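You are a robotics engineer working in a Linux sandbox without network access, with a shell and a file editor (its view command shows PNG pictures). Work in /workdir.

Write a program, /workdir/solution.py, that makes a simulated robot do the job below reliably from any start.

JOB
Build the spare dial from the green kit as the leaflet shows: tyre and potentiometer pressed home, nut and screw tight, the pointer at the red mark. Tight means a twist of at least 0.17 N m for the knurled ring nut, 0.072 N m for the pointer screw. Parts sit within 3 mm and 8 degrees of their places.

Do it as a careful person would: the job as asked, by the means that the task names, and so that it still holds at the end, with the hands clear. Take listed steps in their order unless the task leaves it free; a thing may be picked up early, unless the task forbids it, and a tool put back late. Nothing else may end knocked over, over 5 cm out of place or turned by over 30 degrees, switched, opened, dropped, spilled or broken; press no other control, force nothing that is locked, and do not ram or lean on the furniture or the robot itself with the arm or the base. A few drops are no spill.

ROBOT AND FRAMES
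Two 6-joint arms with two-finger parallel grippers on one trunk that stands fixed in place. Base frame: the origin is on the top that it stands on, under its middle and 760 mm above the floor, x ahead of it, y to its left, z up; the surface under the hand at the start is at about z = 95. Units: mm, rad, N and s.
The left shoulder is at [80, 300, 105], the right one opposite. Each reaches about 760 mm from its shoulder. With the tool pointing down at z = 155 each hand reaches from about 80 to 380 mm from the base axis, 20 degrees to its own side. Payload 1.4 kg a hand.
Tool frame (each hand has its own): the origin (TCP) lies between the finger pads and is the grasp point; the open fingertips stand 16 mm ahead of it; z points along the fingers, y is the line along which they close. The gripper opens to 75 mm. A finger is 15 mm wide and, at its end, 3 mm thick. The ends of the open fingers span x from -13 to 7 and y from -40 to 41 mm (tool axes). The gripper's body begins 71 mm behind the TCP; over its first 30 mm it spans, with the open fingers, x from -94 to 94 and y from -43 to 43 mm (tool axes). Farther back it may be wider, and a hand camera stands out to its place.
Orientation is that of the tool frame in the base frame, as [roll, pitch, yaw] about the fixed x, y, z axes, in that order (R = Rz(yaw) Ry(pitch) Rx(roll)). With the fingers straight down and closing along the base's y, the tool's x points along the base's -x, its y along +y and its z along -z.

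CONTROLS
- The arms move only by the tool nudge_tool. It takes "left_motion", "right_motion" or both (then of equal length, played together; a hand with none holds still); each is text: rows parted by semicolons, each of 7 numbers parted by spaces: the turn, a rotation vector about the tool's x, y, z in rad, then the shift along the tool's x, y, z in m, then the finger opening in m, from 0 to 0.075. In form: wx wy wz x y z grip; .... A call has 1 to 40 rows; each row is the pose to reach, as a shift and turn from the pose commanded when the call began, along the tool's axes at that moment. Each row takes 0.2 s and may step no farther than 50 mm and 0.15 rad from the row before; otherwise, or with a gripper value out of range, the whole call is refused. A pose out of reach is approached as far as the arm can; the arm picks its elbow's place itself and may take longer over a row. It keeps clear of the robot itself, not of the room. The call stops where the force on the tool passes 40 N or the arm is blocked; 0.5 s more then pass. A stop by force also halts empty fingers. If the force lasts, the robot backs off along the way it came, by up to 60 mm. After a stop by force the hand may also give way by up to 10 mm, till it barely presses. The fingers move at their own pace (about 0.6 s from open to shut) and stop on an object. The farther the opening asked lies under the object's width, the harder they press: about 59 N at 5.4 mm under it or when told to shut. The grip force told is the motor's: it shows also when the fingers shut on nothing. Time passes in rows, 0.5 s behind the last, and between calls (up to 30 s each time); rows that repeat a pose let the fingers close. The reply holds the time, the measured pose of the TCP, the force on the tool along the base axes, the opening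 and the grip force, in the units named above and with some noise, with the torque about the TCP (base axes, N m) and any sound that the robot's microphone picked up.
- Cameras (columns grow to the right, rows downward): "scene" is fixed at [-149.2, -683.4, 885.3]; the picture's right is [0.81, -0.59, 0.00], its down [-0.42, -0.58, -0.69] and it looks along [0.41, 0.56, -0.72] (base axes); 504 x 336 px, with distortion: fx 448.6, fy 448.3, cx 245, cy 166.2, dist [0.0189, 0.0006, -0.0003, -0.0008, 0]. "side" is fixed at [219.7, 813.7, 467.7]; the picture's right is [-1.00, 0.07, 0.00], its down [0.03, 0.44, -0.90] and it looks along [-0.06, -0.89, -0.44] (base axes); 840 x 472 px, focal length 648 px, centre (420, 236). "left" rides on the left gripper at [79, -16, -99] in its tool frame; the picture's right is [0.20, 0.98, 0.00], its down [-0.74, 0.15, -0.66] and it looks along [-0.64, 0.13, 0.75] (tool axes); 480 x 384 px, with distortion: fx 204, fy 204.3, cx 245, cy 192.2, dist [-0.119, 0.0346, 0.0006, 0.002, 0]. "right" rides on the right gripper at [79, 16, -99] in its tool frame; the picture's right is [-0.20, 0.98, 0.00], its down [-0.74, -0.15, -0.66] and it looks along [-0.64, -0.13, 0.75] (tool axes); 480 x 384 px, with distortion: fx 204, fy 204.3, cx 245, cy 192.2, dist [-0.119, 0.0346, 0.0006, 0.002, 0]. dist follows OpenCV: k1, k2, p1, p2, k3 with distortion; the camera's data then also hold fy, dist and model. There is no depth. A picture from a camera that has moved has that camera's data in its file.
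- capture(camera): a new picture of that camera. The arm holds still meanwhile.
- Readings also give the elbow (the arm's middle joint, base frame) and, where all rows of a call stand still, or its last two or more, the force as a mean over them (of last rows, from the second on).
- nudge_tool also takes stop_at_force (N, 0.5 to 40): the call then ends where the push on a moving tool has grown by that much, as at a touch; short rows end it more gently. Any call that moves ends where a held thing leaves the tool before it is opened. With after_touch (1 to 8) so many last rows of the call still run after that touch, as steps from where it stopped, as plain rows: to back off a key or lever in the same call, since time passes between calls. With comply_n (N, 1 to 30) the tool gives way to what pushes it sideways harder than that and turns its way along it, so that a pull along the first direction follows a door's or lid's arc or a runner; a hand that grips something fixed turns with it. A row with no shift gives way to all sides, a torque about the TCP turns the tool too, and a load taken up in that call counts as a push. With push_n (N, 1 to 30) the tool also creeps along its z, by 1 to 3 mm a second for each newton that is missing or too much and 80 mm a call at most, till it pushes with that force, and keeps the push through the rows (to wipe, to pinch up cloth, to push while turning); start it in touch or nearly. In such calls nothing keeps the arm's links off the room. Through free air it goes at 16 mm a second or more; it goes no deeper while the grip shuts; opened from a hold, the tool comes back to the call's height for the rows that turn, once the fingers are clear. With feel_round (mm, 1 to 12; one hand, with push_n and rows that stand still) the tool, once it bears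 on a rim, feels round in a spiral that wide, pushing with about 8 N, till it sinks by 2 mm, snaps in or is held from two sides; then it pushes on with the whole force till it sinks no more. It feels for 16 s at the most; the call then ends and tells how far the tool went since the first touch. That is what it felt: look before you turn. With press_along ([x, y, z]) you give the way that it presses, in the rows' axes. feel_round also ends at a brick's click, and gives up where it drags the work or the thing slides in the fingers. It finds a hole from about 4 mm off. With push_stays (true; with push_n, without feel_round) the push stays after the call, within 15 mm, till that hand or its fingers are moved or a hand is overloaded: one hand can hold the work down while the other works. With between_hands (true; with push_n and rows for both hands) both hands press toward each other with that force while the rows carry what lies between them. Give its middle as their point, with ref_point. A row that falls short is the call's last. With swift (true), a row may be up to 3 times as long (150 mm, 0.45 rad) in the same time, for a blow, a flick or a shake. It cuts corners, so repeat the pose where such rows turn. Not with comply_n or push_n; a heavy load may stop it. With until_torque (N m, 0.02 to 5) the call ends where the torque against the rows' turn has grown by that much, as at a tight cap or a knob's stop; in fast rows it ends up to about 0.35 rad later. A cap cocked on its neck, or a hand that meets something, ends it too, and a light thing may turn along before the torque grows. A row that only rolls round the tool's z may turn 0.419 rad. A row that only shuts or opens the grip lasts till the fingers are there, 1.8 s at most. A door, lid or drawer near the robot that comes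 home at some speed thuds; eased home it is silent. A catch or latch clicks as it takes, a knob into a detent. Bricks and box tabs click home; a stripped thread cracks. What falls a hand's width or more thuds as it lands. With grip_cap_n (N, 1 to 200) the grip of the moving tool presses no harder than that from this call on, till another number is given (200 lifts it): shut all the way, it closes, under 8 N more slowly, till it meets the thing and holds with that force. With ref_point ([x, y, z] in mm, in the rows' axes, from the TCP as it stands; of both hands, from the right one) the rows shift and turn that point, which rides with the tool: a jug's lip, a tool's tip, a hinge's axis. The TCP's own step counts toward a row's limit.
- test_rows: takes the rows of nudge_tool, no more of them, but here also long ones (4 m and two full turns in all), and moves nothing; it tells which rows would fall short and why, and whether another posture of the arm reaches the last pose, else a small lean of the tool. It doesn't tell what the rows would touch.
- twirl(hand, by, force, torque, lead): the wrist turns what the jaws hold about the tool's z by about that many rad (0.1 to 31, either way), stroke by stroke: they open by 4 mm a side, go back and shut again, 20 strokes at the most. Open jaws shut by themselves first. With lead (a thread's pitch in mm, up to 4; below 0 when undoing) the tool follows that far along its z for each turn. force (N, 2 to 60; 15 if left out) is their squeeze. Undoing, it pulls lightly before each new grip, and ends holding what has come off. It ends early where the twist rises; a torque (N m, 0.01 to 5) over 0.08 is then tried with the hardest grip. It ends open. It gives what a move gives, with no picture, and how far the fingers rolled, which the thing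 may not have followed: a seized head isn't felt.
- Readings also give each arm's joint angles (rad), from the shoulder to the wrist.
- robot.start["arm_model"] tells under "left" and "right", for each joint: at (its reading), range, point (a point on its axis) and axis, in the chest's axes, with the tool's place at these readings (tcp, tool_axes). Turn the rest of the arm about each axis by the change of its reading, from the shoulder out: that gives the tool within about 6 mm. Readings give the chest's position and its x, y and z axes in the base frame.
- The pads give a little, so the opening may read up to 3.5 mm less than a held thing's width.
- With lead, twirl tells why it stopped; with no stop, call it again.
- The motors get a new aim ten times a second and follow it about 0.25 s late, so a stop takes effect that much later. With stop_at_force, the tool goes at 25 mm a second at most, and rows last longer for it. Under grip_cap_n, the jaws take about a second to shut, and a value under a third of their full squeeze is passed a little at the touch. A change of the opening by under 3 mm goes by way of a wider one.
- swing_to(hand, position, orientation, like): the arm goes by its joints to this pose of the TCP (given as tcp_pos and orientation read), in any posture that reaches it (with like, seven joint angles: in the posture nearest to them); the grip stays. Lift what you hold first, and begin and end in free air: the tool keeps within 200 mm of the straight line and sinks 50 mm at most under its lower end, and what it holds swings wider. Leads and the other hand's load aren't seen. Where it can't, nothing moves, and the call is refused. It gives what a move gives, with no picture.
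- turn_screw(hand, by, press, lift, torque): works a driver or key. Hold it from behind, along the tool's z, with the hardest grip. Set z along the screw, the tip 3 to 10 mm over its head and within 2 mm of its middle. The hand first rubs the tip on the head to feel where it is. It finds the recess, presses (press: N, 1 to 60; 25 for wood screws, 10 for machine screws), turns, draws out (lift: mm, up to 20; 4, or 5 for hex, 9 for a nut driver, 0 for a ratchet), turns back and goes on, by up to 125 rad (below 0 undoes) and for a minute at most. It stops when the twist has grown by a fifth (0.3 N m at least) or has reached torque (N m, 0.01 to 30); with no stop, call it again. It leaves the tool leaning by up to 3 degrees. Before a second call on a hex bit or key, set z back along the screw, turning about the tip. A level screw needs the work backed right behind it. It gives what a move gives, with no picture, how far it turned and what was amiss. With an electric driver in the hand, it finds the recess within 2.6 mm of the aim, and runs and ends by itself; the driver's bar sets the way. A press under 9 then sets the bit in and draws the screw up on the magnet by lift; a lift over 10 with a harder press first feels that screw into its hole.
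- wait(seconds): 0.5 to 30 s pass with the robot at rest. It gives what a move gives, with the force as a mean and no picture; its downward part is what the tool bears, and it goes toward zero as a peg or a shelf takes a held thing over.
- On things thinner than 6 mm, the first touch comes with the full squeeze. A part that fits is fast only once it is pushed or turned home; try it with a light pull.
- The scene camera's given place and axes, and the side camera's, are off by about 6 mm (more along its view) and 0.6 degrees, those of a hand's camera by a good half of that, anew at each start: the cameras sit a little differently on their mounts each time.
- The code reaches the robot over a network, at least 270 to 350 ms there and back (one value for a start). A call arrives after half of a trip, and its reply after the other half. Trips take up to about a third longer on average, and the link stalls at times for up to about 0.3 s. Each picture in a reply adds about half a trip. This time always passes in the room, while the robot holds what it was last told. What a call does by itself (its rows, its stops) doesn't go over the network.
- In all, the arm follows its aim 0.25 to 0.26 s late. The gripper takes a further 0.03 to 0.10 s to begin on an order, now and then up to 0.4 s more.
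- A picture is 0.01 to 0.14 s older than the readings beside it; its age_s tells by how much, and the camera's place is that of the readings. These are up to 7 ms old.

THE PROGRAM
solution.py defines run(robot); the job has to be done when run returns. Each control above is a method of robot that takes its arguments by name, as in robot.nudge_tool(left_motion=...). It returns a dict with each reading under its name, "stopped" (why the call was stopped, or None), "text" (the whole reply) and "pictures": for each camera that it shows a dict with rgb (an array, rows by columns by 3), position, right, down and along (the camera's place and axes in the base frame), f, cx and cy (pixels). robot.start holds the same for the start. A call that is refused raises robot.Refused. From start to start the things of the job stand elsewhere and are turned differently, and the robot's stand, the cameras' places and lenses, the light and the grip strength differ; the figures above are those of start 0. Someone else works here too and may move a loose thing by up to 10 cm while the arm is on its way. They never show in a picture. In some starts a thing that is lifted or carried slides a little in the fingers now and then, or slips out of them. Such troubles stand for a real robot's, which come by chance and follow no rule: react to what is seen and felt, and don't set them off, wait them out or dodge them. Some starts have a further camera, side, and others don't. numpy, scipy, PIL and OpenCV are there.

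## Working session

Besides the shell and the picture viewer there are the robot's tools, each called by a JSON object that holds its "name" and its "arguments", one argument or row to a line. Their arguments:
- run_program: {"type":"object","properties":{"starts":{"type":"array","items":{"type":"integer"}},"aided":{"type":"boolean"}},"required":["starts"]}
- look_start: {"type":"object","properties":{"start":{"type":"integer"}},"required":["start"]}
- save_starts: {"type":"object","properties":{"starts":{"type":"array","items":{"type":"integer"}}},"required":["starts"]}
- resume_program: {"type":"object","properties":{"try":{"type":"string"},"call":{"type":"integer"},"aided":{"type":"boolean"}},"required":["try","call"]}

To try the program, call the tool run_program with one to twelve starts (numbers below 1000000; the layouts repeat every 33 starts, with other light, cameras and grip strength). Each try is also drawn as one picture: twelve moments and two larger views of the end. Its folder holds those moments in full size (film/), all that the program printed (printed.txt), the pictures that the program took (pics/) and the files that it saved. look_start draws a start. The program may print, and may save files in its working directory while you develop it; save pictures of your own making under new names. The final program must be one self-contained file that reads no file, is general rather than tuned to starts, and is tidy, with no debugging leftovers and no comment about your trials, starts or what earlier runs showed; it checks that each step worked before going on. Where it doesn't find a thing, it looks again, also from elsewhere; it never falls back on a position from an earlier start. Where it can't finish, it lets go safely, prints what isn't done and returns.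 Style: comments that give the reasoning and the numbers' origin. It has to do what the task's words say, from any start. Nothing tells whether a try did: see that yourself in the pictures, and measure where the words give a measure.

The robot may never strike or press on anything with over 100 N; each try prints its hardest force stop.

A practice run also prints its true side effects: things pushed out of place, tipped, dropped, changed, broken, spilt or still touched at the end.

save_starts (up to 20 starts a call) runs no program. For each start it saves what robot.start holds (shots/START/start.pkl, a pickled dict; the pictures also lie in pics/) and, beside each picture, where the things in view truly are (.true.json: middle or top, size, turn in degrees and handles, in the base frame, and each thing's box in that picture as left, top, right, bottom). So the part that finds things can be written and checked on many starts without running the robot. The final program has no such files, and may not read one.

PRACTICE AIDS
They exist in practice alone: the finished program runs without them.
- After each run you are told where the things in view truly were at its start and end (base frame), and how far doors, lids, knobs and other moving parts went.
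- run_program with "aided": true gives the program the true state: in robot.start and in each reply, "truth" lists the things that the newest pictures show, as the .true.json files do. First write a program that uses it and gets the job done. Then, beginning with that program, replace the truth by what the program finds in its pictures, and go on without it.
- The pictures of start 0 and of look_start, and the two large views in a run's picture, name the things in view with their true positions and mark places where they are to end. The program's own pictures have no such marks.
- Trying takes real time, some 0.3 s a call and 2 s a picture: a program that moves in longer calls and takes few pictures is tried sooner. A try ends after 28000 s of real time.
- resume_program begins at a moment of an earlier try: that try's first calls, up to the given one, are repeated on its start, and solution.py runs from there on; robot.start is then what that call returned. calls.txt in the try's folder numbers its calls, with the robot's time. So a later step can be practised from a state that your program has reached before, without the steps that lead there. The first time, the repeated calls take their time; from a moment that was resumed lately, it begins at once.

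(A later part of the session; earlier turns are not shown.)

```bash
cd /workdir && ls -la . src dev && wc -l src/*.py dev/*.py && cat src/a_core.py src/b_board.py
```

```text
.:
total 140
drwxr-xr-x 11 agent agent  4096 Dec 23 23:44 .
drwxr-xr-x 22 root  root   4096 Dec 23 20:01 ..
drwxr-xr-x  2 agent agent  4096 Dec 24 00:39 __pycache__
drwxr-xr-x  2 agent agent  4096 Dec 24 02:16 dev
drwxr-xr-x  3 agent agent  4096 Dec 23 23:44 old
drwxr-xr-x  2 agent agent  4096 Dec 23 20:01 pics
drwxr-xr-x 22 agent agent  4096 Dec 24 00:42 runs
drwxr-xr-x 35 agent agent  4096 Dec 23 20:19 shots
-rw-r--r--  1 agent agent 95100 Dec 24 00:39 solution.py
drwxr-xr-x  2 agent agent  4096 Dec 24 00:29 src
drwxr-xr-x  3 agent agent  4096 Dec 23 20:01 start0
drwxr-xr-x  2 agent agent  4096 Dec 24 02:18 v

dev:
total 98864
drwxr-xr-x  2 agent agent     4096 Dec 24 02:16 .
drwxr-xr-x 11 agent agent     4096 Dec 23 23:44 ..
-rw-r--r--  1 agent agent     5562 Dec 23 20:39 Ts1.pkl
-rw-r--r--  1 agent agent     5852 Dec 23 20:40 Ts2.pkl
-rw-r--r--  1 agent agent     1968 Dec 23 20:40 armfit.py
-rw-r--r--  1 agent agent      460 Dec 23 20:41 armfit2.py
-rw-r--r--  1 agent agent     1628 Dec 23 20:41 armfit3.py
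-rw-r--r--  1 agent agent  8078528 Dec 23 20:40 atlas.npy
-rw-r--r--  1 agent agent     3195 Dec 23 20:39 ba1.py
-rw-r--r--  1 agent agent     2303 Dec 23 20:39 ba2.py
-rw-r--r--  1 agent agent     2162 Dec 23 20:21 base0.py
-rw-r--r--  1 agent agent     1680 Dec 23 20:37 cam0.py
-rw-r--r--  1 agent agent     3057 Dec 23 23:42 dims.py
-rw-r--r--  1 agent agent     1645 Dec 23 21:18 dv.py
-rw-r--r--  1 agent agent     1192 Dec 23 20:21 e1.py
-rw-r--r--  1 agent agent     2959 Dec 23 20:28 e2.py
-rw-r--r--  1 agent agent     2031 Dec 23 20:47 e3.py
-rw-r--r--  1 agent agent     1533 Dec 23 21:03 e4.py
-rw-r--r--  1 agent agent     4172 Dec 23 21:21 e5.py
-rw-r--r--  1 agent agent     2334 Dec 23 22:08 e6.py
-rw-r--r--  1 agent agent     3814 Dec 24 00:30 e7.py
-rw-r--r--  1 agent agent     2895 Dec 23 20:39 edge0.py
-rw-r--r--  1 agent agent     2855 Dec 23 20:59 fing.pkl
-rw-r--r--  1 agent agent      637 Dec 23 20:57 fing0.py
-rw-r--r--  1 agent agent     3623 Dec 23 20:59 fing1.py
-rw-r--r--  1 agent agent     1715 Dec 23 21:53 fixed.py
-rw-r--r--  1 agent agent     1746 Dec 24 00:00 fnd.py
-rw-r--r--  1 agent agent      802 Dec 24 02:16 holds.py
-rw-r--r--  1 agent agent     1482 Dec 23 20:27 kin0.py
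-rw-r--r--  1 agent agent     1781 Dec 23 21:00 kp.py
-rw-r--r--  1 agent agent     1579 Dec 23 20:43 labels.txt
-rw-r--r--  1 agent agent      905 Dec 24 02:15 lg.py
-rwxr-xr-x  1 agent agent      161 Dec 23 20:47 mk.sh
-rw-r--r--  1 agent agent     1961 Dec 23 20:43 mklabels.py
-rw-r--r--  1 agent agent      873 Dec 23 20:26 mont.py
-rw-r--r--  1 agent agent     2122 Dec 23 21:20 rec.py
-rw-r--r--  1 agent agent     4370 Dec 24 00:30 sim.py
-rw-r--r--  1 agent agent     1352 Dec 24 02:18 t.py
-rw-r--r--  1 agent agent 92983671 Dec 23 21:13 views5.pkl

src:
total 112
drwxr-xr-x  2 agent agent  4096 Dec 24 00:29 .
drwxr-xr-x 11 agent agent  4096 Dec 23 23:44 ..
-rw-r--r--  1 agent agent  7818 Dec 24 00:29 a_core.py
-rw-r--r--  1 agent agent  7844 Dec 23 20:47 b_board.py
-rw-r--r--  1 agent agent 15732 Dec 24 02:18 c_arm.py
-rw-r--r--  1 agent agent  9743 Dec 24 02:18 d_shapes.py
-rw-r--r--  1 agent agent 13034 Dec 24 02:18 e_see.py
-rw-r--r--  1 agent agent  9853 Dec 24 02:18 f_cell.py
-rw-r--r--  1 agent agent  7344 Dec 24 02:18 g_find.py
-rw-r--r--  1 agent agent 13449 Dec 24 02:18 h_handle.py
-rw-r--r--  1 agent agent  5927 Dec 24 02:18 i_job.py
   207 src/a_core.py
   147 src/b_board.py
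   329 src/c_arm.py
   201 src/d_shapes.py
   255 src/e_see.py
   181 src/f_cell.py
   155 src/g_find.py
   269 src/h_handle.py
   127 src/i_job.py
    37 dev/armfit.py
     9 dev/armfit2.py
    27 dev/armfit3.py
    61 dev/ba1.py
    40 dev/ba2.py
    46 dev/base0.py
    31 dev/cam0.py
    46 dev/dims.py
    26 dev/dv.py
    32 dev/e1.py
    68 dev/e2.py
    38 dev/e3.py
    25 dev/e4.py
    61 dev/e5.py
    35 dev/e6.py
    58 dev/e7.py
    55 dev/edge0.py
    11 dev/fing0.py
    70 dev/fing1.py
    30 dev/fixed.py
    35 dev/fnd.py
    15 dev/holds.py
    34 dev/kin0.py
    25 dev/kp.py
    11 dev/lg.py
    27 dev/mklabels.py
    16 dev/mont.py
    42 dev/rec.py
    61 dev/sim.py
    21 dev/t.py
  2964 total
import copy
from dataclasses import dataclass

import cv2
import numpy as np
from scipy.spatial.transform import Rotation

DEG = np.pi / 180
EX, EY, EZ = np.eye(3)


class Trouble(Exception):
    """A step that cannot be finished as things stand."""


# ---------------------------------------------------------------------------- geometry

def pose(p=(0, 0, 0), R=None):
    T = np.eye(4)
    T[:3, 3] = p
    if R is not None:
        T[:3, :3] = R
    return T


def inv(T):
    return pose(-T[:3, :3].T @ T[:3, 3], T[:3, :3].T)


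def rot(v):
    return cv2.Rodrigues(np.asarray(v, float))[0]


def turn_of(R):
    return Rotation.from_matrix(R).as_rotvec()


def apply(T, P):
    return np.asarray(P, float) @ T[:3, :3].T + T[:3, 3]


def moved(T, x):
    """T shifted by x[:3] and turned about its own origin by x[3:], both in the outer frame."""
    return pose(T[:3, 3] + x[:3], rot(x[3:6]) @ T[:3, :3])


def shifted(T, d):
    return pose(T[:3, 3] + d, T[:3, :3])


def between(A, B):
    """The x for which moved(A, x) is B."""
    return np.r_[B[:3, 3] - A[:3, 3], turn_of(B[:3, :3] @ A[:3, :3].T)]


def upright(p, yaw=0.0):
    return pose(p, rot(EZ * yaw))


def pointing_down(p, yaw=0.0, pitch=0.0):
    """A tool pose. Its camera looks toward the heading yaw; pitch tips the fingers that way."""
    return pose(p, rot(EZ * yaw) @ rot(-EY * pitch) @ np.diag([-1.0, 1, -1]))


def level(heading):
    return np.array([np.cos(heading), np.sin(heading), 0])


def yaw_of(T):
    return np.arctan2(T[1, 0] - T[0, 1], T[0, 0] + T[1, 1])


def heading_of(tool):
    return np.arctan2(-tool[0, 1], tool[1, 1])


def tilt_of(T):
    return np.arccos(np.clip(T[2, 2], -1, 1))


def wrap(a, period=2 * np.pi):
    return (a + period / 2) % period - period / 2


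def norm(v):
    return np.linalg.norm(v, axis=-1)


def spread(shift, turn):
    """A pose's covariance from its deviations in mm and in degrees."""
    return np.diag(np.r_[np.ones(3) * shift, np.ones(3) * turn * DEG] ** 2)


# ---------------------------------------------------------------------------- pictures

class View:
    """A picture with its lens. T is the camera's pose, at first as the robot tells it."""

    def __init__(self, picture):
        self.rgb = np.ascontiguousarray(picture['rgb'])
        self.img = cv2.GaussianBlur(self.rgb.astype(np.float32), (0, 0), 0.5)
        self.size = np.array(self.rgb.shape[1::-1])
        axes = np.array([picture['right'], picture['down'], picture['along']], float).T
        self.T = pose(picture['position'], Rotation.from_matrix(axes).as_matrix())
        self.f = np.array([picture['f'], picture.get('fy', picture['f'])], float)
        self.centre = np.array([picture['cx'], picture['cy']]) - 0.5
        self.dist = np.array(picture.get('dist', np.zeros(5)), float)
        self.hidden = np.zeros(self.rgb.shape[:2], np.uint8)   # pixels that show the gripper

    def project(self, P, T=None):
        T = self.T if T is None else T
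        X = (np.asarray(P, float) - T[:3, 3]) @ T[:3, :3]
        depth = np.maximum(X[..., 2], 0.4 * norm(X[..., :2]) + 1e-6)   # behind: far off the picture
        x, y = X[..., 0] / depth, X[..., 1] / depth
        k1, k2, p1, p2, k3 = self.dist
        r2 = x * x + y * y
        k = 1 + r2 * (k1 + r2 * (k2 + r2 * k3))
        u = x * k + 2 * p1 * x * y + p2 * (r2 + 2 * x * x)
        v = y * k + p1 * (r2 + 2 * y * y) + 2 * p2 * x * y
        return np.stack([u, v], -1) * self.f + self.centre

    def on_plane(self, uv, z):
        """Where the rays of these pixels meet the level plane at height z."""
        n = (np.asarray(uv, float) - self.centre) / self.f
        m = cv2.undistortPointsIter(n.reshape(-1, 1, 2), np.eye(3), self.dist, None, None,
                                    (cv2.TERM_CRITERIA_COUNT, 30, 0)).reshape(n.shape)
        ray = np.concatenate([m, np.ones(m.shape[:-1] + (1,))], -1) @ self.T[:3, :3].T
        return self.T[:3, 3] + ray * (z - self.T[2, 3]) / np.minimum(ray[..., 2:], -1e-6)

    def shows(self, uv, margin=3):
        inside = ((uv >= margin) & (uv <= self.size - 1 - margin)).all(-1)
        at = np.clip(np.round(uv), 0, self.size - 1).astype(int)
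        return inside & (self.hidden[at[..., 1], at[..., 0]] == 0)

    def colours(self, uv, img=None):
        img = self.img if img is None else img
        flat = np.asarray(uv, np.float32).reshape(len(uv), -1, 2)
        out = cv2.remap(img, flat[..., 0], flat[..., 1], cv2.INTER_LINEAR,
                        borderMode=cv2.BORDER_REPLICATE)
        return out.reshape(np.shape(uv)[:-1] + img.shape[2:])


def greenness(c):
    """0.15 to 0.3 on the board in any light, about 0 on everything that touches it."""
    return (c[..., 1] - c[..., 0]) / (c[..., 1] + c[..., 0] + 10)


def across(view, P, D, T=None):
    """The pixels of edge points P with tangents D, and their normals (to the right as seen)."""
    uv = view.project(P, T)
    t = view.project(P + 0.2 * D, T) - uv
    t /= norm(t)[:, None] + 1e-9
    return uv, np.stack([-t[:, 1], t[:, 0]], 1)


def find_edges(view, uv, n, reach, test=None):
    """Each pixel's offset along n to the best step of colour within reach, and that step's strength.

    test(before, behind) may rule steps out by the colours on their two sides."""
    s = np.arange(-reach - 2, reach + 2.01, 0.25)
    side = np.array([-1.0, 0, 1])[:, None] * np.stack([-n[:, 1], n[:, 0]], 1)[:, None, None]
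    profile = view.colours(uv[:, None, None] + s[:, None, None] * n[:, None, None] + side).mean(2)
    step = norm(profile[:, 11:-5] - profile[:, 5:-11])             # over 1.5 px, the lens's blur
    before, behind, s = profile[:, :-16], profile[:, 16:], s[8:-8]
    strength = step / (norm(before + behind) / 2 + 25)
    good = strength > 0.035                                        # the grain gives up to 0.03
    good[:, [0, -1]] = False
    good[:, 1:-1] &= (step[:, 1:-1] >= step[:, :-2]) & (step[:, 1:-1] > step[:, 2:])
    if test is not None:
        good &= test(before, behind)
    score = good * np.minimum(strength, 0.2) * np.exp(-0.5 * (s / (0.7 * reach)) ** 2)
    i, k = np.arange(len(uv)), np.clip(score.argmax(1), 1, len(s) - 2)
    a, b, c = step[i, k - 1], step[i, k], step[i, k + 1]
    offset = s[k] + 0.25 * np.clip(0.5 * (a - c) / np.minimum(a - 2 * b + c, -1e-6), -1, 1)
    return offset, strength[i, k] * good[i, k]


def fit_pose(prior, cov, measure, reaches, start=None):
    """The pose that agrees best with a prior and with marks found in pictures.

    measure(T, reach) gives a function of the pose that tells each mark's error in px, and the
    marks' deviations. Returns the pose, the information from the marks alone and their errors."""
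    T = prior if start is None else start
    stiffness = np.linalg.inv(cov)
    probes = np.diag([0.05, 0.05, 0.05, 5e-4, 5e-4, 5e-4])
    for reach in reaches:
        errors, sigma = measure(T, reach)
        for _ in range(4):
            e = errors(T)
            J = np.stack([(errors(moved(T, d)) - e) / d.sum() for d in probes], 1)
            weight = 1 / (1 + (e / max(0.4, reach / 5)) ** 2) / (sigma * max(1, reach / 3)) ** 2
            info = J.T @ (J * weight[:, None])
            T = moved(T, np.linalg.solve(info + stiffness,
                                         stiffness @ between(T, prior) - J.T @ (weight * e)))
    return T, info, errors(T)


def line(a, b, step=2.5, trim=1.0):
    """Points and tangents along a straight edge, without its very ends."""
    a, b = np.array(a, float), np.array(b, float)
    length = norm(b - a)
    along = np.linspace(trim, length - trim, max(2, int((length - 2 * trim) / step) + 1))
    return a + along[:, None] * (b - a) / length, np.tile((b - a) / length, (len(along), 1))


def joined(pieces):
    return [np.concatenate(column) for column in zip(*pieces)]


# ---------------------------------------------------------------------------- the kit's board
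# Everything is planned in the kit's frame: origin on the bench under the hub, x toward the
# leaflet, y to the left. The measures come from fitting edges in many hand-camera pictures.

BOARD = (-85.0, 125.0, -250.0, 250.0)    # x from, x to, y from, y to
BOARD_TOP = 12.0
NEST = (48.5, 53.5, 25.5, 8.0, 17.0)     # its four corners: outer x, outer y, length, width, top
# The printed words: text, middle x, middle y, type size (mm to the em).
WORDS = [('DIAL', 114.0, 15.5, 17.4), ('KIT', 114.0, -22.0, 17.4), ('SCALE', 22.0, 119.0, 9.6),
         ('SCREWDRIVER', 39.5, 209.5, 7.0), ('POINTER', 27.0, -125.5, 9.8),
         ('POTENTIOMETER', -69.5, 201.0, 7.7), ('TYRE', -69.5, 119.0, 9.6),
         ('WASHER', -70.0, -100.0, 9.6), ('RING NUT', -70.0, -158.0, 9.6),
         ('SCREW', -69.5, -212.0, 9.6)]
# The print is a bold grotesque; these are its letters' widths in thousandths of an em.
LETTER_WIDTH = dict(E=667, G=778, I=278, L=611, M=833, O=778, P=667, S=667, T=611, V=667, W=944,
                    Y=667, **{' ': 278})


def word_points(text, x, y, size):
    """Points that cover the ink of a printed word, drawn with OpenCV's stroke font."""
    scale, strips = 0.03, []                       # px to a thousandth of an em
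    for letter in text:
        width = LETTER_WIDTH.get(letter, 722)
        left = 5 if letter in 'ATVWY' else 45 if letter in 'CGOS' else 70
        right = 70 if letter in 'HIMNU' else 45 if letter in 'CDEGOPS' else 10
        strip = np.zeros((round(716 * scale), round(width * scale)), np.uint8)
        if letter != ' ':
            ink = cv2.putText(np.zeros((160, 160), np.uint8), letter, (25, 130), 0, 4, 255, 19)
            u, v, w, h = cv2.boundingRect(ink)
            a, b = round(left * scale), round((width - right) * scale)
            strip[:, a:b] = cv2.resize(ink[v:v + h, u:u + w], (b - a, len(strip)),
                                       interpolation=cv2.INTER_AREA)
        strips.append(strip)
    ink = np.hstack(strips)
    at = (np.argwhere(ink > 127) + 0.5 - np.array(ink.shape) / 2) * size / 1000 / scale
    return np.c_[x - at[:, 0], y - at[:, 1], np.full(len(at), BOARD_TOP)]


WORD_POINTS = [word_points(*word) for word in WORDS]


def find_word(view, points, T, reach):
    """How far the word is, in px, from where the camera pose T shows it; None if it isn't seen."""
    uv = view.project(points, T)
    if not view.shows(uv, reach + 4).all() or np.linalg.eigvalsh(np.cov(uv.T))[0] < 0.8:
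        return None
    low = np.floor(uv.min(0)).astype(int) - 3
    size = np.ceil(uv.max(0)).astype(int) + 4 - low
    fine = np.zeros(size[::-1] * 4, np.float32)
    at = ((uv - low + 0.5) * 4).astype(int)
    np.add.at(fine, (at[:, 1], at[:, 0]), 1)
    ink = cv2.resize(cv2.GaussianBlur(fine, (0, 0), 3.4), tuple(size), interpolation=cv2.INTER_AREA)
    outline = cv2.fillConvexPoly(np.zeros(size[::-1], np.uint8),
                                 cv2.convexHull(np.round(uv - low).astype(np.int32)), 1)
    outline = cv2.dilate(outline, np.ones((5, 5), np.uint8))
    (u0, v0), (u1, v1) = low - reach, low + size + reach
    if min(u0, v0) < 0 or u1 > view.size[0] or v1 > view.size[1]:
        return None
    window = np.log(view.img[v0:v1, u0:u1, 0] + 20)    # red parts white from green best
    match = np.nan_to_num(cv2.matchTemplate(window, ink, cv2.TM_CCOEFF_NORMED, mask=outline),
                          posinf=0, neginf=0)
    v, u = np.unravel_index(match.argmax(), match.shape)
    if match[v, u] < 0.65 or min(u, v) == 0 or max(u, v) == 2 * reach:
        return None
    m = match[v - 1:v + 2, u - 1:u + 2].astype(float)
    mixed = (m[0, 0] + m[2, 2] - m[0, 2] - m[2, 0]) / 4
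    curve = np.array([[m[1, 0] - 2 * m[1, 1] + m[1, 2], mixed],
                      [mixed, m[0, 1] - 2 * m[1, 1] + m[2, 1]]]) - 1e-4 * np.eye(2)
    peak = -np.linalg.solve(curve, np.array([m[1, 2] - m[1, 0], m[2, 1] - m[0, 1]]) / 2)
    return np.array([u, v]) - reach + np.clip(peak, -1, 1)


def board_edges(eye):
    """Where the green ends, seen from eye: the board's rim and the nest. Green lies on the left."""
    x0, x1, y0, y1 = BOARD
    corners = [(x, y, BOARD_TOP) for x, y in ((x0, y0), (x1, y0), (x1, y1), (x0, y1))]
    pieces = [line(a, b, 6, 3) for a, b in zip(corners, corners[1:] + corners[:1])]
    X, Y, length, width, top = NEST
    for sx, sy in ((1, 1), (1, -1), (-1, 1), (-1, -1)):
        path = np.array([(X - length, Y - width), (X - length, Y), (X, Y), (X, Y - length),
                         (X - width, Y - length)])[::sx * sy] * (sx, sy)
        for a, b in zip(path, path[1:]):
            faces_eye = (a[1] - b[1]) * (eye[0] - a[0]) + (b[0] - a[0]) * (eye[1] - a[1]) > 0
            z = BOARD_TOP if faces_eye else top
            pieces.append(line((*a, z), (*b, z), 2.2, 2.5))
    return joined(pieces)


def board_marks(view, T, reach):
    """The board's edges and words as found in the picture: point, pixel, normal and deviation."""
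    P, D = board_edges(T[:3, 3])
    uv, n = across(view, P, D, T)
    seen = view.shows(uv)
    marks = [(np.zeros((0, 3)), np.zeros((0, 2)), np.zeros((0, 2)), np.zeros(0))]
    if seen.any():
        P, uv, n = P[seen], uv[seen], n[seen]
        offset, strength = find_edges(view, uv, n, reach,
                                      lambda a, b: greenness(a) - greenness(b) > 0.06)
        # Edges are found to 0.15 px, but neighbours err alike, so each counts for less.
        marks.append([a[strength > 0] for a in
                      (P, uv + offset[:, None] * n, n, np.full(len(P), 0.7))])
    for points in WORD_POINTS:
        offset = find_word(view, points, T, int(reach) + 1)
        if offset is not None:
            middle = np.tile(points.mean(0), (2, 1))
            marks.append((middle, view.project(middle, T) + offset, np.eye(2), np.full(2, 0.2)))
    return joined(marks)


def fit_board(view, T, cov, reaches, start=None):
    """The camera's pose in the kit's frame, its information, and how many marks agree with it."""
    def measure(T, reach):
        P, uv, n, sigma = board_marks(view, T, reach)
        return lambda T: ((view.project(P, T) - uv) * n).sum(1), sigma

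    T, info, errors = fit_pose(T, cov, measure, reaches, start)
    return T, info, int((np.abs(errors) < 0.7).sum())


def find_board(views, within=900):
    """The kit's frame in the views' frame, from the green that they show, or None."""
    cell = 3.0
    xs = ys = np.arange(-within - 270, within + 270, cell)
    grid = np.stack(np.broadcast_arrays(xs[:, None], ys, BOARD_TOP), -1)
    evidence = np.zeros(grid.shape[:2], np.float32)
    for view in views:
        uv = view.project(grid)
        c, seen = view.colours(uv), view.shows(uv)
        if seen.any():
            c = c / np.median(c[seen], 0) * 100         # most of the bench is grey
            green = (greenness(c) > 0.1) & (c[..., 1] > c[..., 2])
            evidence += seen * np.where(green, 1, -0.25)    # an arm may hide the green
    best = (0, None)
    r = np.arange(-100, 101) * cell
    for yaw in np.arange(-60, 61, 2) * DEG:
        x = r[:, None] * np.cos(yaw) + r * np.sin(yaw)
        y = r * np.cos(yaw) - r[:, None] * np.sin(yaw)
        outside = np.max([BOARD[0] - x, x - BOARD[1], BOARD[2] - y, y - BOARD[3]], 0)
        nest = (np.abs(x) < NEST[0] - 8) & (np.abs(y) < NEST[1] - 8)
        shape = np.where(nest, -2, np.where(outside < 0, 1, -2.0 * (outside < 25)))
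        score = cv2.filter2D(evidence, -1, shape.astype(np.float32), borderType=cv2.BORDER_CONSTANT)
        i, j = np.unravel_index(score.argmax(), score.shape)
        if score[i, j] > max(best[0], 1000):            # a tenth of the board, seen once
            best = (score[i, j], upright((xs[i], ys[j], 0), yaw))
    return best[1]
```

```bash
cd /workdir && cat src/c_arm.py src/d_shapes.py
```

```text
# ---------------------------------------------------------------------------- the arms

JOINTS = [0, 1, 3, 4, 5, 6]     # the readings list a seventh joint, which does not move
OPEN = 75.0
TIP = 16.5                      # the fingertips ahead of the TCP: 16 as told, and the pads' skin
WRIST = (-44.0, 0.0, -165.0)    # where the last two axes meet, in the tool's frame


# A finger's corners in the tool's frame, y counted outward from half the opening; fitted to its
# outline at several openings. The pad is a blade, 15 mm wide at the tip, that widens toward -x.
FINGER = np.array([(7.26, -0.42, 15.46), (7.09, 2.77, 15.46), (7.03, 7.52, -10.9),
                   (6.95, 23.93, -50.0), (8.49, 2.91, -45.0), (-7.26, -0.05, 14.91),
                   (-45.61, 1.79, -30.0), (8.0, 27.0, -62.0), (8.0, 0.0, -62.0), (-80.0, 0.0, -70.0)])


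def finger(sign, width):
    return (FINGER + (0, width / 2, 0)) * (1, sign, 1)


def finger_edges(width, eye):
    """The fingers' outlines as seen from eye, with the finger on the left of each piece."""
    pieces = []
    for sign in (-1, 1):
        corners, facing = finger(sign, width), width / 2 - sign * eye[1]
        rims = [(6, 5), (5, 0)] if facing > 8 else [(4, 0)] if facing < -5 else []
        for a, b in [(1, 2), (2, 3)] + rims:
            pieces.append(line(*corners[[a, b][::-sign]], 3, 3))
    return joined(pieces)


def hide(view, points, T=None, margin=2):
    """Marks the pixels that a convex thing with these corners covers."""
    hull = cv2.convexHull(np.round(view.project(points, T)).astype(np.int32))
    cv2.fillConvexPoly(view.hidden, hull, 1)
    cv2.polylines(view.hidden, [hull], True, 1, 2 * margin + 1)


class Chain:
    """An arm's kinematics in the base frame, as the robot tells them."""

    def __init__(self, start, side):
        model = start['arm_model'][side]
        chest = pose(start['chest position'], np.array(start['chest axes']).T)
        self.zero = np.array(model['at'])[JOINTS]
        self.limits = np.array(model['range'])[JOINTS]
        self.points = apply(chest, np.array(model['point'])[JOINTS])
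        axes = np.array(model['axis'])[JOINTS] @ chest[:3, :3].T
        self.axes = axes / norm(axes)[:, None]
        axes = Rotation.from_matrix(np.array(model['tool_axes']).T).as_matrix()
        self.tool = chest @ pose(model['tcp'], axes)

    def forward(self, q):
        """The tool's pose, and a point on each joint's axis and that axis."""
        R, p, points, axes = np.eye(3), np.zeros(3), np.empty((6, 3)), np.empty((6, 3))
        for i, angle in enumerate(q - self.zero):
            points[i], axes[i] = R @ self.points[i] + p, R @ self.axes[i]
            R = R @ rot(self.axes[i] * angle)
            p = points[i] - R @ self.points[i]
        return pose(p, R) @ self.tool, points, axes

    def inverse(self, T, q):
        """The joint angles for the tool pose T that lie next to q, or None."""
        q = np.array(q, float)
        scale = np.array([1, 1, 1, 200, 200, 200.0])     # weighs a rad like the wrist's length
        for _ in range(25):
            at, points, axes = self.forward(q)
            error = between(at, T) * scale
            if norm(error) < 0.02:
                return q
            J = np.hstack([np.cross(axes, at[:3, 3] - points), axes]).T * scale[:, None]
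            step = np.linalg.solve(J.T @ J + 4 * np.eye(6), J.T @ error)
            q += step * min(1, 0.5 / np.abs(step).max())
        return None

    def guess(self, T):
        """Joint angles with the elbow up, and the waist and roll about right for the pose T."""
        x, y, _ = apply(T, WRIST) - self.points[0]
        bearing = np.arctan2(y, x)
        roll = wrap(bearing - heading_of(T)) * np.sign(self.axes[5] @ self.tool[:3, 2])
        return np.array([bearing * np.sign(self.axes[0, 2]), 0.5, 1.6, 1.2, np.pi / 2, roll])

    def leeway(self, q):
        return np.minimum(q - self.limits[:, 0], self.limits[:, 1] - q).min()


class Hand:
    """One arm. It learns from every picture of the board where its tool truly is.

    A Kalman filter holds what parts the readings from the truth: the kit's place as this arm
    meets it, each joint's offset, the sag of the three joints that carry weight, the camera's
    seat, and a remainder (play in the joints) that fades as the arm moves on."""

    BASE, OFFSET, SAG, SEAT, REST = (slice(0, 6), slice(6, 12), slice(12, 15), slice(15, 21),
                                     slice(21, 27))
    REST_SPREAD = spread(1.0, 0.2)

    def __init__(self, robot, side, kit):
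        self.robot, self.side = robot, side
        self.chain = Chain(robot.start, side)
        self.base = inv(kit)
        self.state = np.zeros(27)
        self.cov = np.diag(np.r_[[25, 25, 10], np.array([0.4, 0.4, 3]) * DEG,
                                 np.array([1.5, 2, 2, 3, 2.5, 2]) * DEG,
                                 np.array([0.5, 0.5, 1]) * DEG,
                                 np.full(3, 3.5), np.full(3, 0.35 * DEG), np.ones(6)] ** 2)
        self.cov[self.REST, self.REST] = self.REST_SPREAD
        self.shoulder = apply(self.base, self.chain.points[0])
        self.held, self.hold = None, None       # the part in the fingers, and its pose in the tool's frame
        self.q, self.seatings, self.heard = None, 0, ''
        self.note(robot.start)
        self.aim = self.read
        self.opening = self.width
        self.lens = inv(self.read) @ View(robot.start['pictures'][side]).T

    # -- where the hand is

    def note(self, reply):
        """Takes in a reply's readings."""
        get = lambda name: reply[f'{self.side}_{name}']
        self.reply, self.width, self.squeeze = reply, get('width'), get('grip_force')
        self.heard += reply.get('heard') or ''
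        self.read = pose(get('tcp_pos'), Rotation.from_euler('xyz', get('orientation')).as_matrix())
        coarse = np.array(get('joint angles'))[JOINTS]
        q = self.chain.inverse(self.read, coarse)
        q = coarse if q is None else q
        if self.q is not None:
            kept = np.exp(-np.abs(q - self.q).sum() / 0.8)
            self.state[self.REST] *= kept
            self.cov[self.REST] *= kept
            self.cov[:, self.REST] *= kept
            self.cov[self.REST, self.REST] += (1 - kept ** 2) * self.REST_SPREAD
        self.q = q

    def true_pose(self, q, state=None):
        """The tool's pose in the kit's frame when the joints read q."""
        x = self.state if state is None else state
        T, points, axes = self.chain.forward(q)
        # The weight's lever about the shoulder, elbow and wrist, less its usual size.
        lever = np.cross(T[:3, 3] - 90 * T[:3, 2] - 40 * T[:3, 0] - points[1:4], -EZ)
        load = ((lever * axes[1:4]).sum(1) - (300, 250, 0)) / 150
        q = q + x[self.OFFSET] + np.r_[0, x[self.SAG] * load, 0, 0]
        T = moved(np.eye(4), x[self.BASE]) @ self.base @ self.chain.forward(q)[0]
        return moved(T, x[self.REST])

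    def camera_seat(self, state=None):
        return moved(self.lens, (self.state if state is None else state)[self.SEAT])

    @property
    def tool(self):
        return self.true_pose(self.q)

    @property
    def load(self):
        """The pose of the part that the hand holds."""
        return self.tool @ self.hold

    def bearing(self, p):
        """The heading from the shoulder to p; with it the wrist's roll is in mid range."""
        return np.arctan2(p[1] - self.shoulder[1], p[0] - self.shoulder[0])

    def reading_for(self, T, q=None):
        """The joint readings near q at which the tool truly has the pose T; None if out of reach."""
        q = self.chain.guess(inv(self.base) @ T) if q is None else q
        for _ in range(5):
            error = inv(self.true_pose(q)) @ T
            if norm(error[:3, 3]) < 0.05 and norm(turn_of(error[:3, :3])) < 3e-4:
                break
            q = self.chain.inverse(self.chain.forward(q)[0] @ error, q)
            if q is None:
                return None
        return q if self.chain.leeway(q) > 0 else None

    def expect(self, model):
        """A pose that model(state) gives, its slopes by the state, and its covariance."""
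        T = model(self.state)
        slopes = np.stack([between(T, model(self.state + d)) for d in np.eye(27) * 1e-4], 1) * 1e4
        return T, slopes, slopes @ self.cov @ slopes.T

    def learn(self, model, found, info):
        """Updates the state with a pose that was fitted under the prior from expect(model)."""
        T, slopes, cov = self.expect(model)
        gain = self.cov @ slopes.T @ np.linalg.inv(cov)
        for _ in range(3):
            self.state = self.state + gain @ between(model(self.state), found)
        left = np.linalg.inv(np.linalg.inv(cov) + info)
        self.cov = self.cov - gain @ (cov - left) @ gain.T
        self.cov = (self.cov + self.cov.T) / 2

    def camera(self, state):
        return self.true_pose(self.q, state) @ self.camera_seat(state)

    def find_fingers(self, view):
        """Learns the camera's seat from the outlines of the fingers, which must be empty."""
        T, _, cov = self.expect(self.camera_seat)
        P, D = finger_edges(self.width, self.lens[:3, 3])

        def measure(T, reach):
            uv, n = across(view, P, D, T)
            offset, strength = find_edges(view, uv, n, reach, lambda a, b: (
                (greenness(b) - greenness(a) > 0.06) | (b.sum(-1) > 1.4 * a.sum(-1))))
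            k, uv = strength > 0, uv + offset[:, None] * n
            return lambda T: ((view.project(P[k], T) - uv[k]) * n[k]).sum(1), np.full(k.sum(), 0.5)

        unsure = np.trace(cov[:3, :3]) > 2 ** 2
        found, info, errors = fit_pose(T, cov, measure, (16, 10, 6, 3, 2) if unsure else (3, 2))
        if (np.abs(errors) < 0.5).sum() > 0.6 * len(P):
            self.learn(self.camera_seat, found, info)
            self.seatings += 1

    def hide_gripper(self, view):
        seat, margin = self.camera_seat(), 2 if self.seatings else 12
        for sign in (-1, 1):
            corners = finger(sign, self.width)
            hide(view, corners[[0, 1, 2, 4, 5, 6]], seat, margin)
            hide(view, corners[[2, 3, 4, 6, 7, 8, 9]], seat, margin)
        hide(view, [(x, y, z) for x in (-94, -5) for y in (-62, 62) for z in (-62, -130)], seat, margin)

    def locate(self, view):
        """Finds the camera's pose from the board in its picture; tells whether that worked."""
        T, _, cov = self.expect(self.camera)
        found, count = None, 0
        if np.trace(cov[:3, :3]) < 8 ** 2:
            found, info, count = fit_board(view, T, cov, (6, 3, 2))
        if count < 60:
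            # Far from sure: begin also where the green as a whole puts the board.
            view.T = T
            kit = find_board([view], 150)
            for start in [T] + ([] if kit is None else [inv(kit) @ T]):
                wide = fit_board(view, T, cov, (22, 15, 10, 6, 3, 2), start)
                if wide[2] > count + 10:
                    found, info, count = wide
        error = np.zeros(6) if found is None else between(T, found)
        view.located = count >= 40 and error @ np.linalg.solve(cov, error) < 100
        if view.located:
            self.learn(self.camera, found, info)
        view.T, view.tool = self.camera(self.state), self.tool
        return view.located

    def doubt(self):
        """The board lies loose on the bench, and may have been pushed."""
        self.cov[self.BASE, self.BASE] += spread((12, 12, 1), (0.1, 0.1, 2))

    def look(self):
        view = View(self.robot.capture(camera=self.side)['pictures'][self.side])
        if self.seatings < 4 and self.held is None and self.width > 30:
            self.find_fingers(view)
        self.hide_gripper(view)
        if self.held:
            view.T = self.camera_seat()
            self.hold = see_hold(view, self.held, self.hold)
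            hide(view, apply(self.hold, self.held.hull))
        self.locate(view)
        return view

    # -- moving

    def send(self, aims, openings=None, **options):
        """Plays poses given in the readings' terms, a row each. Tells whether the call was stopped."""
        openings = [self.opening] * len(aims) if openings is None else openings
        rows = []
        for T, opening in zip(aims, openings):
            step = inv(self.aim) @ T
            numbers = np.r_[turn_of(step[:3, :3]), step[:3, 3] / 1000, np.clip(opening, 0, OPEN) / 1000]
            rows.append(' '.join(f'{v:.6f}' for v in numbers))
        reply = self.robot.nudge_tool(**{f'{self.side}_motion': '; '.join(rows)}, **options)
        self.note(reply)
        self.aim, self.opening = aims[-1], openings[-1]
        if reply['stopped'] or 'out of reach' in reply['text']:
            self.aim = self.read        # the robot has changed its command to about this
        self.check_load()
        return bool(reply['stopped'])

    def check_load(self):
        """Fingers that have shut far under the width of their load have lost it."""
        if self.held and self.width < 0.6 * self.held.width:
            part, self.held = self.held, None
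            part.last = self.load[:3, 3]
            raise Trouble(f'the {part.name} has slipped out of the fingers')

    def trim(self):
        """Takes most of the lag after a free move as lasting; the rest is the friction's chance."""
        self.aim = moved(self.aim, 0.6 * between(self.aim, self.read))

    def go(self, T, speed=30.0, **options):
        """Straight to the true pose T, by speed mm a row. Tells whether the call was stopped."""
        q = self.reading_for(T, self.q)
        if q is None:
            raise Trouble(f'the {self.side} hand cannot reach a place')
        way = between(self.aim, self.chain.forward(q)[0])
        count = min(40, int(max(norm(way[:3]) / speed, norm(way[3:]) / 0.13)) + 1)
        stopped = self.send([moved(self.aim, way * k / count) for k in range(1, count + 1)], **options)
        if 'stop_at_force' not in options:      # a lag from touching something is not to last
            self.trim()
        return stopped

    def settle(self, T, within=0.8, tries=4, point=(0, 0, 14)):
        """Goes to T until the given point of the tool is within so many mm of its place."""
        for _ in range(tries):
            error = apply(self.tool, point) - apply(T, point)
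            if norm(error * (1, 1, 0.7)) < within and norm(between(self.tool, T)[3:]) < max(within, 1) * DEG:
                break
            self.go(T, speed=12)

    def grip(self, opening, **options):
        self.send([self.aim], [opening], **options)

    def back_off(self, way):
        """Straight along the vector way, for as much of it as the wrist's range allows."""
        for share in (1, 0.85, 0.7, 0.4):
            T = shifted(self.tool, share * way)
            if self.reading_for(T, self.q) is not None:
                self.settle(T, 3)
                break
        if (self.tool[:3, 3] - T[:3, 3]) @ way < -8 * norm(way):
            raise Trouble(f'the {self.side} hand does not come free')

    def circle(self):
        """From a touch, slides the load round in a widening spiral so that it can drop into a hole.

        The arm gives 1 mm for 0.7 N. Pressed on by just 2 N the load follows about 2.5 mm behind
        the aim, so this covers 2 mm round, in turns as far apart as the parts have play."""
        down = self.read[:3, :3] @ -self.tool[2, :3]
        a, b = np.linalg.svd(down[None])[2][1:]
        turns = np.arange(36) * 2 * np.pi / 9
        radii = np.linspace(1.5, 4.5, len(turns))
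        ways = [r * (np.cos(t) * a + np.sin(t) * b) for r, t in zip(radii, turns)] + [0, 0]
        self.send([shifted(self.aim, way + 3 * down) for way in ways])


# ---------------------------------------------------------------------------- shapes

class Solid:
    """An upright prism. marked names its edges that show: b(ottom rim), t(op rim), s(ides)."""

    def __init__(self, z0, z1, colour, marked):
        self.z0, self.z1, self.colour, self.marked = z0, z1, colour, marked

    @property
    def rims(self):
        return [z for z, key in ((self.z0, 'b'), (self.z1, 't')) if key in self.marked]

    def raised(self, height):
        other = copy.copy(self)
        other.z0, other.z1 = self.z0 + height, self.z1 + height
        return other

    def stretch(self, eye, rays):
        """From and to which multiples of the rays they run between the solid's two heights."""
        t = (np.array([[self.z0], [self.z1]]) - eye[2]) / (rays[:, 2] + 1e-12)
        return t.min(0), t.max(0)


class Round(Solid):
    """A cylinder, or a ring where bore is given."""

    def __init__(self, radius, z0, z1, colour=None, marked='bts', bore=0.0, at=(0, 0)):
        super().__init__(z0, z1, colour, marked)
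        self.radius, self.bore, self.at = radius, bore, np.array(at, float)
        angles = np.arange(12) * np.pi / 6
        self.outline = self.at + radius * np.c_[np.cos(angles), np.sin(angles)]

    def sideways(self, xy):
        r = norm(xy - self.at)
        return np.maximum(r - self.radius, self.bore - r) if self.bore else r - self.radius

    def entry(self, eye, rays):
        """The multiple of each ray at which it first meets the solid; infinite for a miss."""
        o, d = eye[:2] - self.at, rays[:, :2]
        a, b = (d * d).sum(1) + 1e-12, d @ o

        def within(radius):
            root = b * b - a * (o @ o - radius ** 2)
            half = np.where(root > 0, np.sqrt(np.abs(root)), -np.inf)
            return (-b - half) / a, (-b + half) / a

        (t0, t1), (r0, r1), (b0, b1) = self.stretch(eye, rays), within(self.radius), within(self.bore)
        t = np.maximum(t0, r0)
        t = np.where((t > b0) & (t < b1), b1, t)
        return np.where(t < np.minimum(t1, r1), t, np.inf)

    def edges(self, eye, step):
        pieces = []
        for radius in (self.radius, self.bore)[:1 + (self.bore > 0)]:
            angles = np.linspace(0, 2 * np.pi, max(12, int(6 * radius / step)), endpoint=False)
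            out = np.c_[np.cos(angles), np.sin(angles), 0 * angles]
            pieces += [((*self.at, z) + radius * out, np.cross(EZ, out)) for z in self.rims]
        x, y = eye[:2] - self.at
        if 's' in self.marked and self.z1 - self.z0 > 3 and np.hypot(x, y) > 1.5 * self.radius:
            for a in np.arctan2(y, x) + np.array([-1, 1]) * np.arccos(self.radius / np.hypot(x, y)):
                p = self.at + self.radius * np.array([np.cos(a), np.sin(a)])
                pieces.append(line((*p, self.z0), (*p, self.z1), 1.5 * step))
        return pieces


class Block(Solid):
    """A prism over a convex outline, given anticlockwise."""

    def __init__(self, outline, z0, z1, colour=None, marked='bts'):
        super().__init__(z0, z1, colour, marked)
        self.outline = np.array(outline, float)
        sides = np.roll(self.outline, -1, 0) - self.outline
        self.normals = np.c_[sides[:, 1], -sides[:, 0]] / norm(sides)[:, None]
        self.levels = (self.outline * self.normals).sum(1)

    def sideways(self, xy):
        return (xy @ self.normals.T - self.levels).max(-1)

    def entry(self, eye, rays):
        rate = rays[:, :2] @ self.normals.T + 1e-12
        t, (t0, t1) = (self.levels - self.normals @ eye[:2]) / rate, self.stretch(eye, rays)
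        t0 = np.maximum(t0, np.where(rate < 0, t, -np.inf).max(1))
        return np.where(t0 < np.minimum(t1, np.where(rate > 0, t, np.inf).min(1)), t0, np.inf)

    def edges(self, eye, step):
        pieces = [line((*a, z), (*b, z), step) for z in self.rims
                  for a, b in zip(self.outline, np.roll(self.outline, -1, 0)) if norm(a - b) > 2.2]
        if 's' in self.marked and self.z1 - self.z0 > 4:
            pieces += [line((*p, self.z0), (*p, self.z1), 1.5 * step) for p in self.outline]
        return pieces


def box(x0, x1, y0, y1, *rest):
    return Block([(x0, y0), (x1, y0), (x1, y1), (x0, y1)], *rest)


def square(half, *rest):
    return box(-half, half, -half, half, *rest)


def oval(half, *rest):
    """A cross-section of the driver's handle, which is 0.72 times as thick as it is wide."""
    angles = (np.arange(14) + 0.5) * np.pi / 7
    return Block(np.c_[np.cos(angles), 0.72 * np.sin(angles)] * half * 1.02, *rest)


def distance(solids, P):
    """How far the points P lie outside the nearest of these solids; below 0 inside."""
    nearest = np.full(P.shape[:-1], 1e3)
    for solid in solids:
        a = solid.sideways(P[..., :2])
        b = np.maximum(solid.z0 - P[..., 2], P[..., 2] - solid.z1)
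        outside = np.hypot(np.maximum(a, 0), np.maximum(b, 0))
        nearest = np.minimum(nearest, outside + np.minimum(np.maximum(a, b), 0))
    return nearest


SQUARE = (0, 90, 180, 270)
BITE = 4        # mm from the fingertips back to the middle of the pads' contact


@dataclass(eq=False)
class Part:
    """A thing of the kit. Its frame has the origin under its axis and, once it is mounted, lies
    like the kit's: keys toward +x, red mark and pointer toward +y."""

    name: str
    solids: list
    tips: float = 0         # the fingertips' height over its underside when it is held
    width: float = 0        # what the opening reads then
    opening: float = 0      # the opening to come in with
    entry: float = 0        # the height of its underside where it first meets the dial ...
    home: float = 0         # ... and where it is home
    press: float = 0        # the force in N that makes it snap home; 0 if it just slides on
    flats: tuple = ()       # the headings, in degrees, at which the pads meet flat sides
    keyed: bool = False     # it fits only when turned like the foot
    stand: tuple = None     # where the kit keeps it, if that is on a post or in a holder
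    proof: float = 0.55     # the match, up to 1, that it reaches in a picture and other things don't
    T: np.ndarray = None    # its pose as last seen; None while it is lost or in a hand
    views: tuple = ()       # the pictures that show it at that pose
    last: np.ndarray = None     # where it was when it got lost
    first: np.ndarray = None    # the pose from which it was first taken

    @property
    def hull(self):
        return np.array([(*p, z) for s in self.solids for z in (s.z0, s.z1) for p in s.outline])

    @property
    def grasp_point(self):
        return np.array([0, 0, self.tips + BITE])

    def coloured(self, colour):
        return [solid for solid in self.solids if solid.colour == colour]


def kit_parts():
    """The parts in the leaflet's order. Their measures come from fitting these shapes to
    hand-camera pictures; holes that only show as dark patches are drawn as such."""
    return [
        Part('tyre', [Round(28.8, 1.6, 16.5, 'dark', 'bs', 19.8), Round(28, 16.5, 18, 'dark', 't', 19.8)],
             tips=3, width=56.3, opening=75, entry=36, home=18, press=18),
        Part('potentiometer',
             [Round(15.9, 0.8, 22.3, None, 'b'), Round(16, 22.3, 29, 'blue', 'b'),
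              Round(16, 29, 29.7, None, 't'), Round(5.8, 29.7, 45, 'yellow', 'bs'),
              square(4.15, 45, 59.2, None, 'ts'),
              square(2.2, 58.9, 59.22, 'dark', 't'), box(15, 22, -9.5, 9.5, 21, 22.5, 'red', 't')],
             tips=46.5, width=8.1, opening=28, entry=36, home=18, press=18, flats=SQUARE, keyed=True,
             proof=0.42),
        Part('scale', [Round(29.2, -0.3, 4, 'white', 'bt', 6.4), box(-1, 1, 21, 26.4, 3.9, 4.02, 'red', 't')],
             tips=-3, width=56, opening=72, entry=77, home=48, keyed=True, stand=(68, 118, 24)),
        Part('washer', [Round(11.75, 0, 2, None, 't', 6.2)],
             tips=-1.5, width=22.2, opening=36, entry=77, home=52, stand=(-30, -100, 24), proof=0.5),
        Part('nut', [Round(12.3, 0.1, 9.2, 'yellow', 'bts', 6.35)],
             tips=2, width=23.6, opening=38, entry=77, home=61.6),
        Part('pointer', [square(9.65, 0.2, 15.1, 'yellow'), square(2.7, 14.9, 15.12, 'dark', 't'),
                         Block([(-3.5, 9), (3.5, 9), (1.2, 34.5), (-1.2, 34.5)], 0.1, 3.4, 'yellow')],
             tips=5.5, width=18.4, opening=36, entry=77, home=69, press=14, flats=SQUARE, keyed=True),
        Part('screw', [Round(2, 0, 9.8, None, 's'), Round(4.35, 9.8, 13.4, 'dark', 'bt')],
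             tips=10.3, width=7.7, opening=20, entry=84, home=75, stand=(-30, -212, 20), proof=0.3),
        Part('screwdriver',
             [Round(1.5, 0, 6, None, ''), Round(2.5, 6, 44.5, None, 's'), oval(12.8, 44.5, 55, 'green', 'b'),
              oval(12.9, 55, 64, 'dark', 'b'), oval(15.3, 64, 75, 'dark', ''),
              oval(17, 75, 87, 'dark', ''), oval(17.1, 87, 90, 'green', 'b'), oval(12, 90, 96, 'green', '')],
             tips=44, width=24.3, opening=46, entry=89, home=12, flats=(0, 180), stand=(65, 212, 12),
             proof=0.45)]


FOOT = [box(-40, 40, -45, 45, 12, 18, None, 't'), Round(19.7, 18, 36, None, 't', 16.4)]
# What stands on the board, likewise measured: the nest, the posts of scale, washer and screw, the
# nut's peg and the driver's holder.
FITTINGS = [box(-49, 49, -54, 54, 0, 17), Round(12, 0, 24, at=(68, 118)),
            Round(8, 0, 24, at=(-30, -100)), Round(5, 24, 28, at=(-30, -100)),
            Round(7.5, 0, 30, at=(-30, -212)), Round(5, 0, 18, at=(-30, -156)),
            Round(14, 0, 50, at=(65, 212))]


def floor_under(P):
    """The height of the bench or the board under these points."""
    return BOARD_TOP * (box(*BOARD, 0, 0).sideways(np.asarray(P, float)[..., :2]) < 0)
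```

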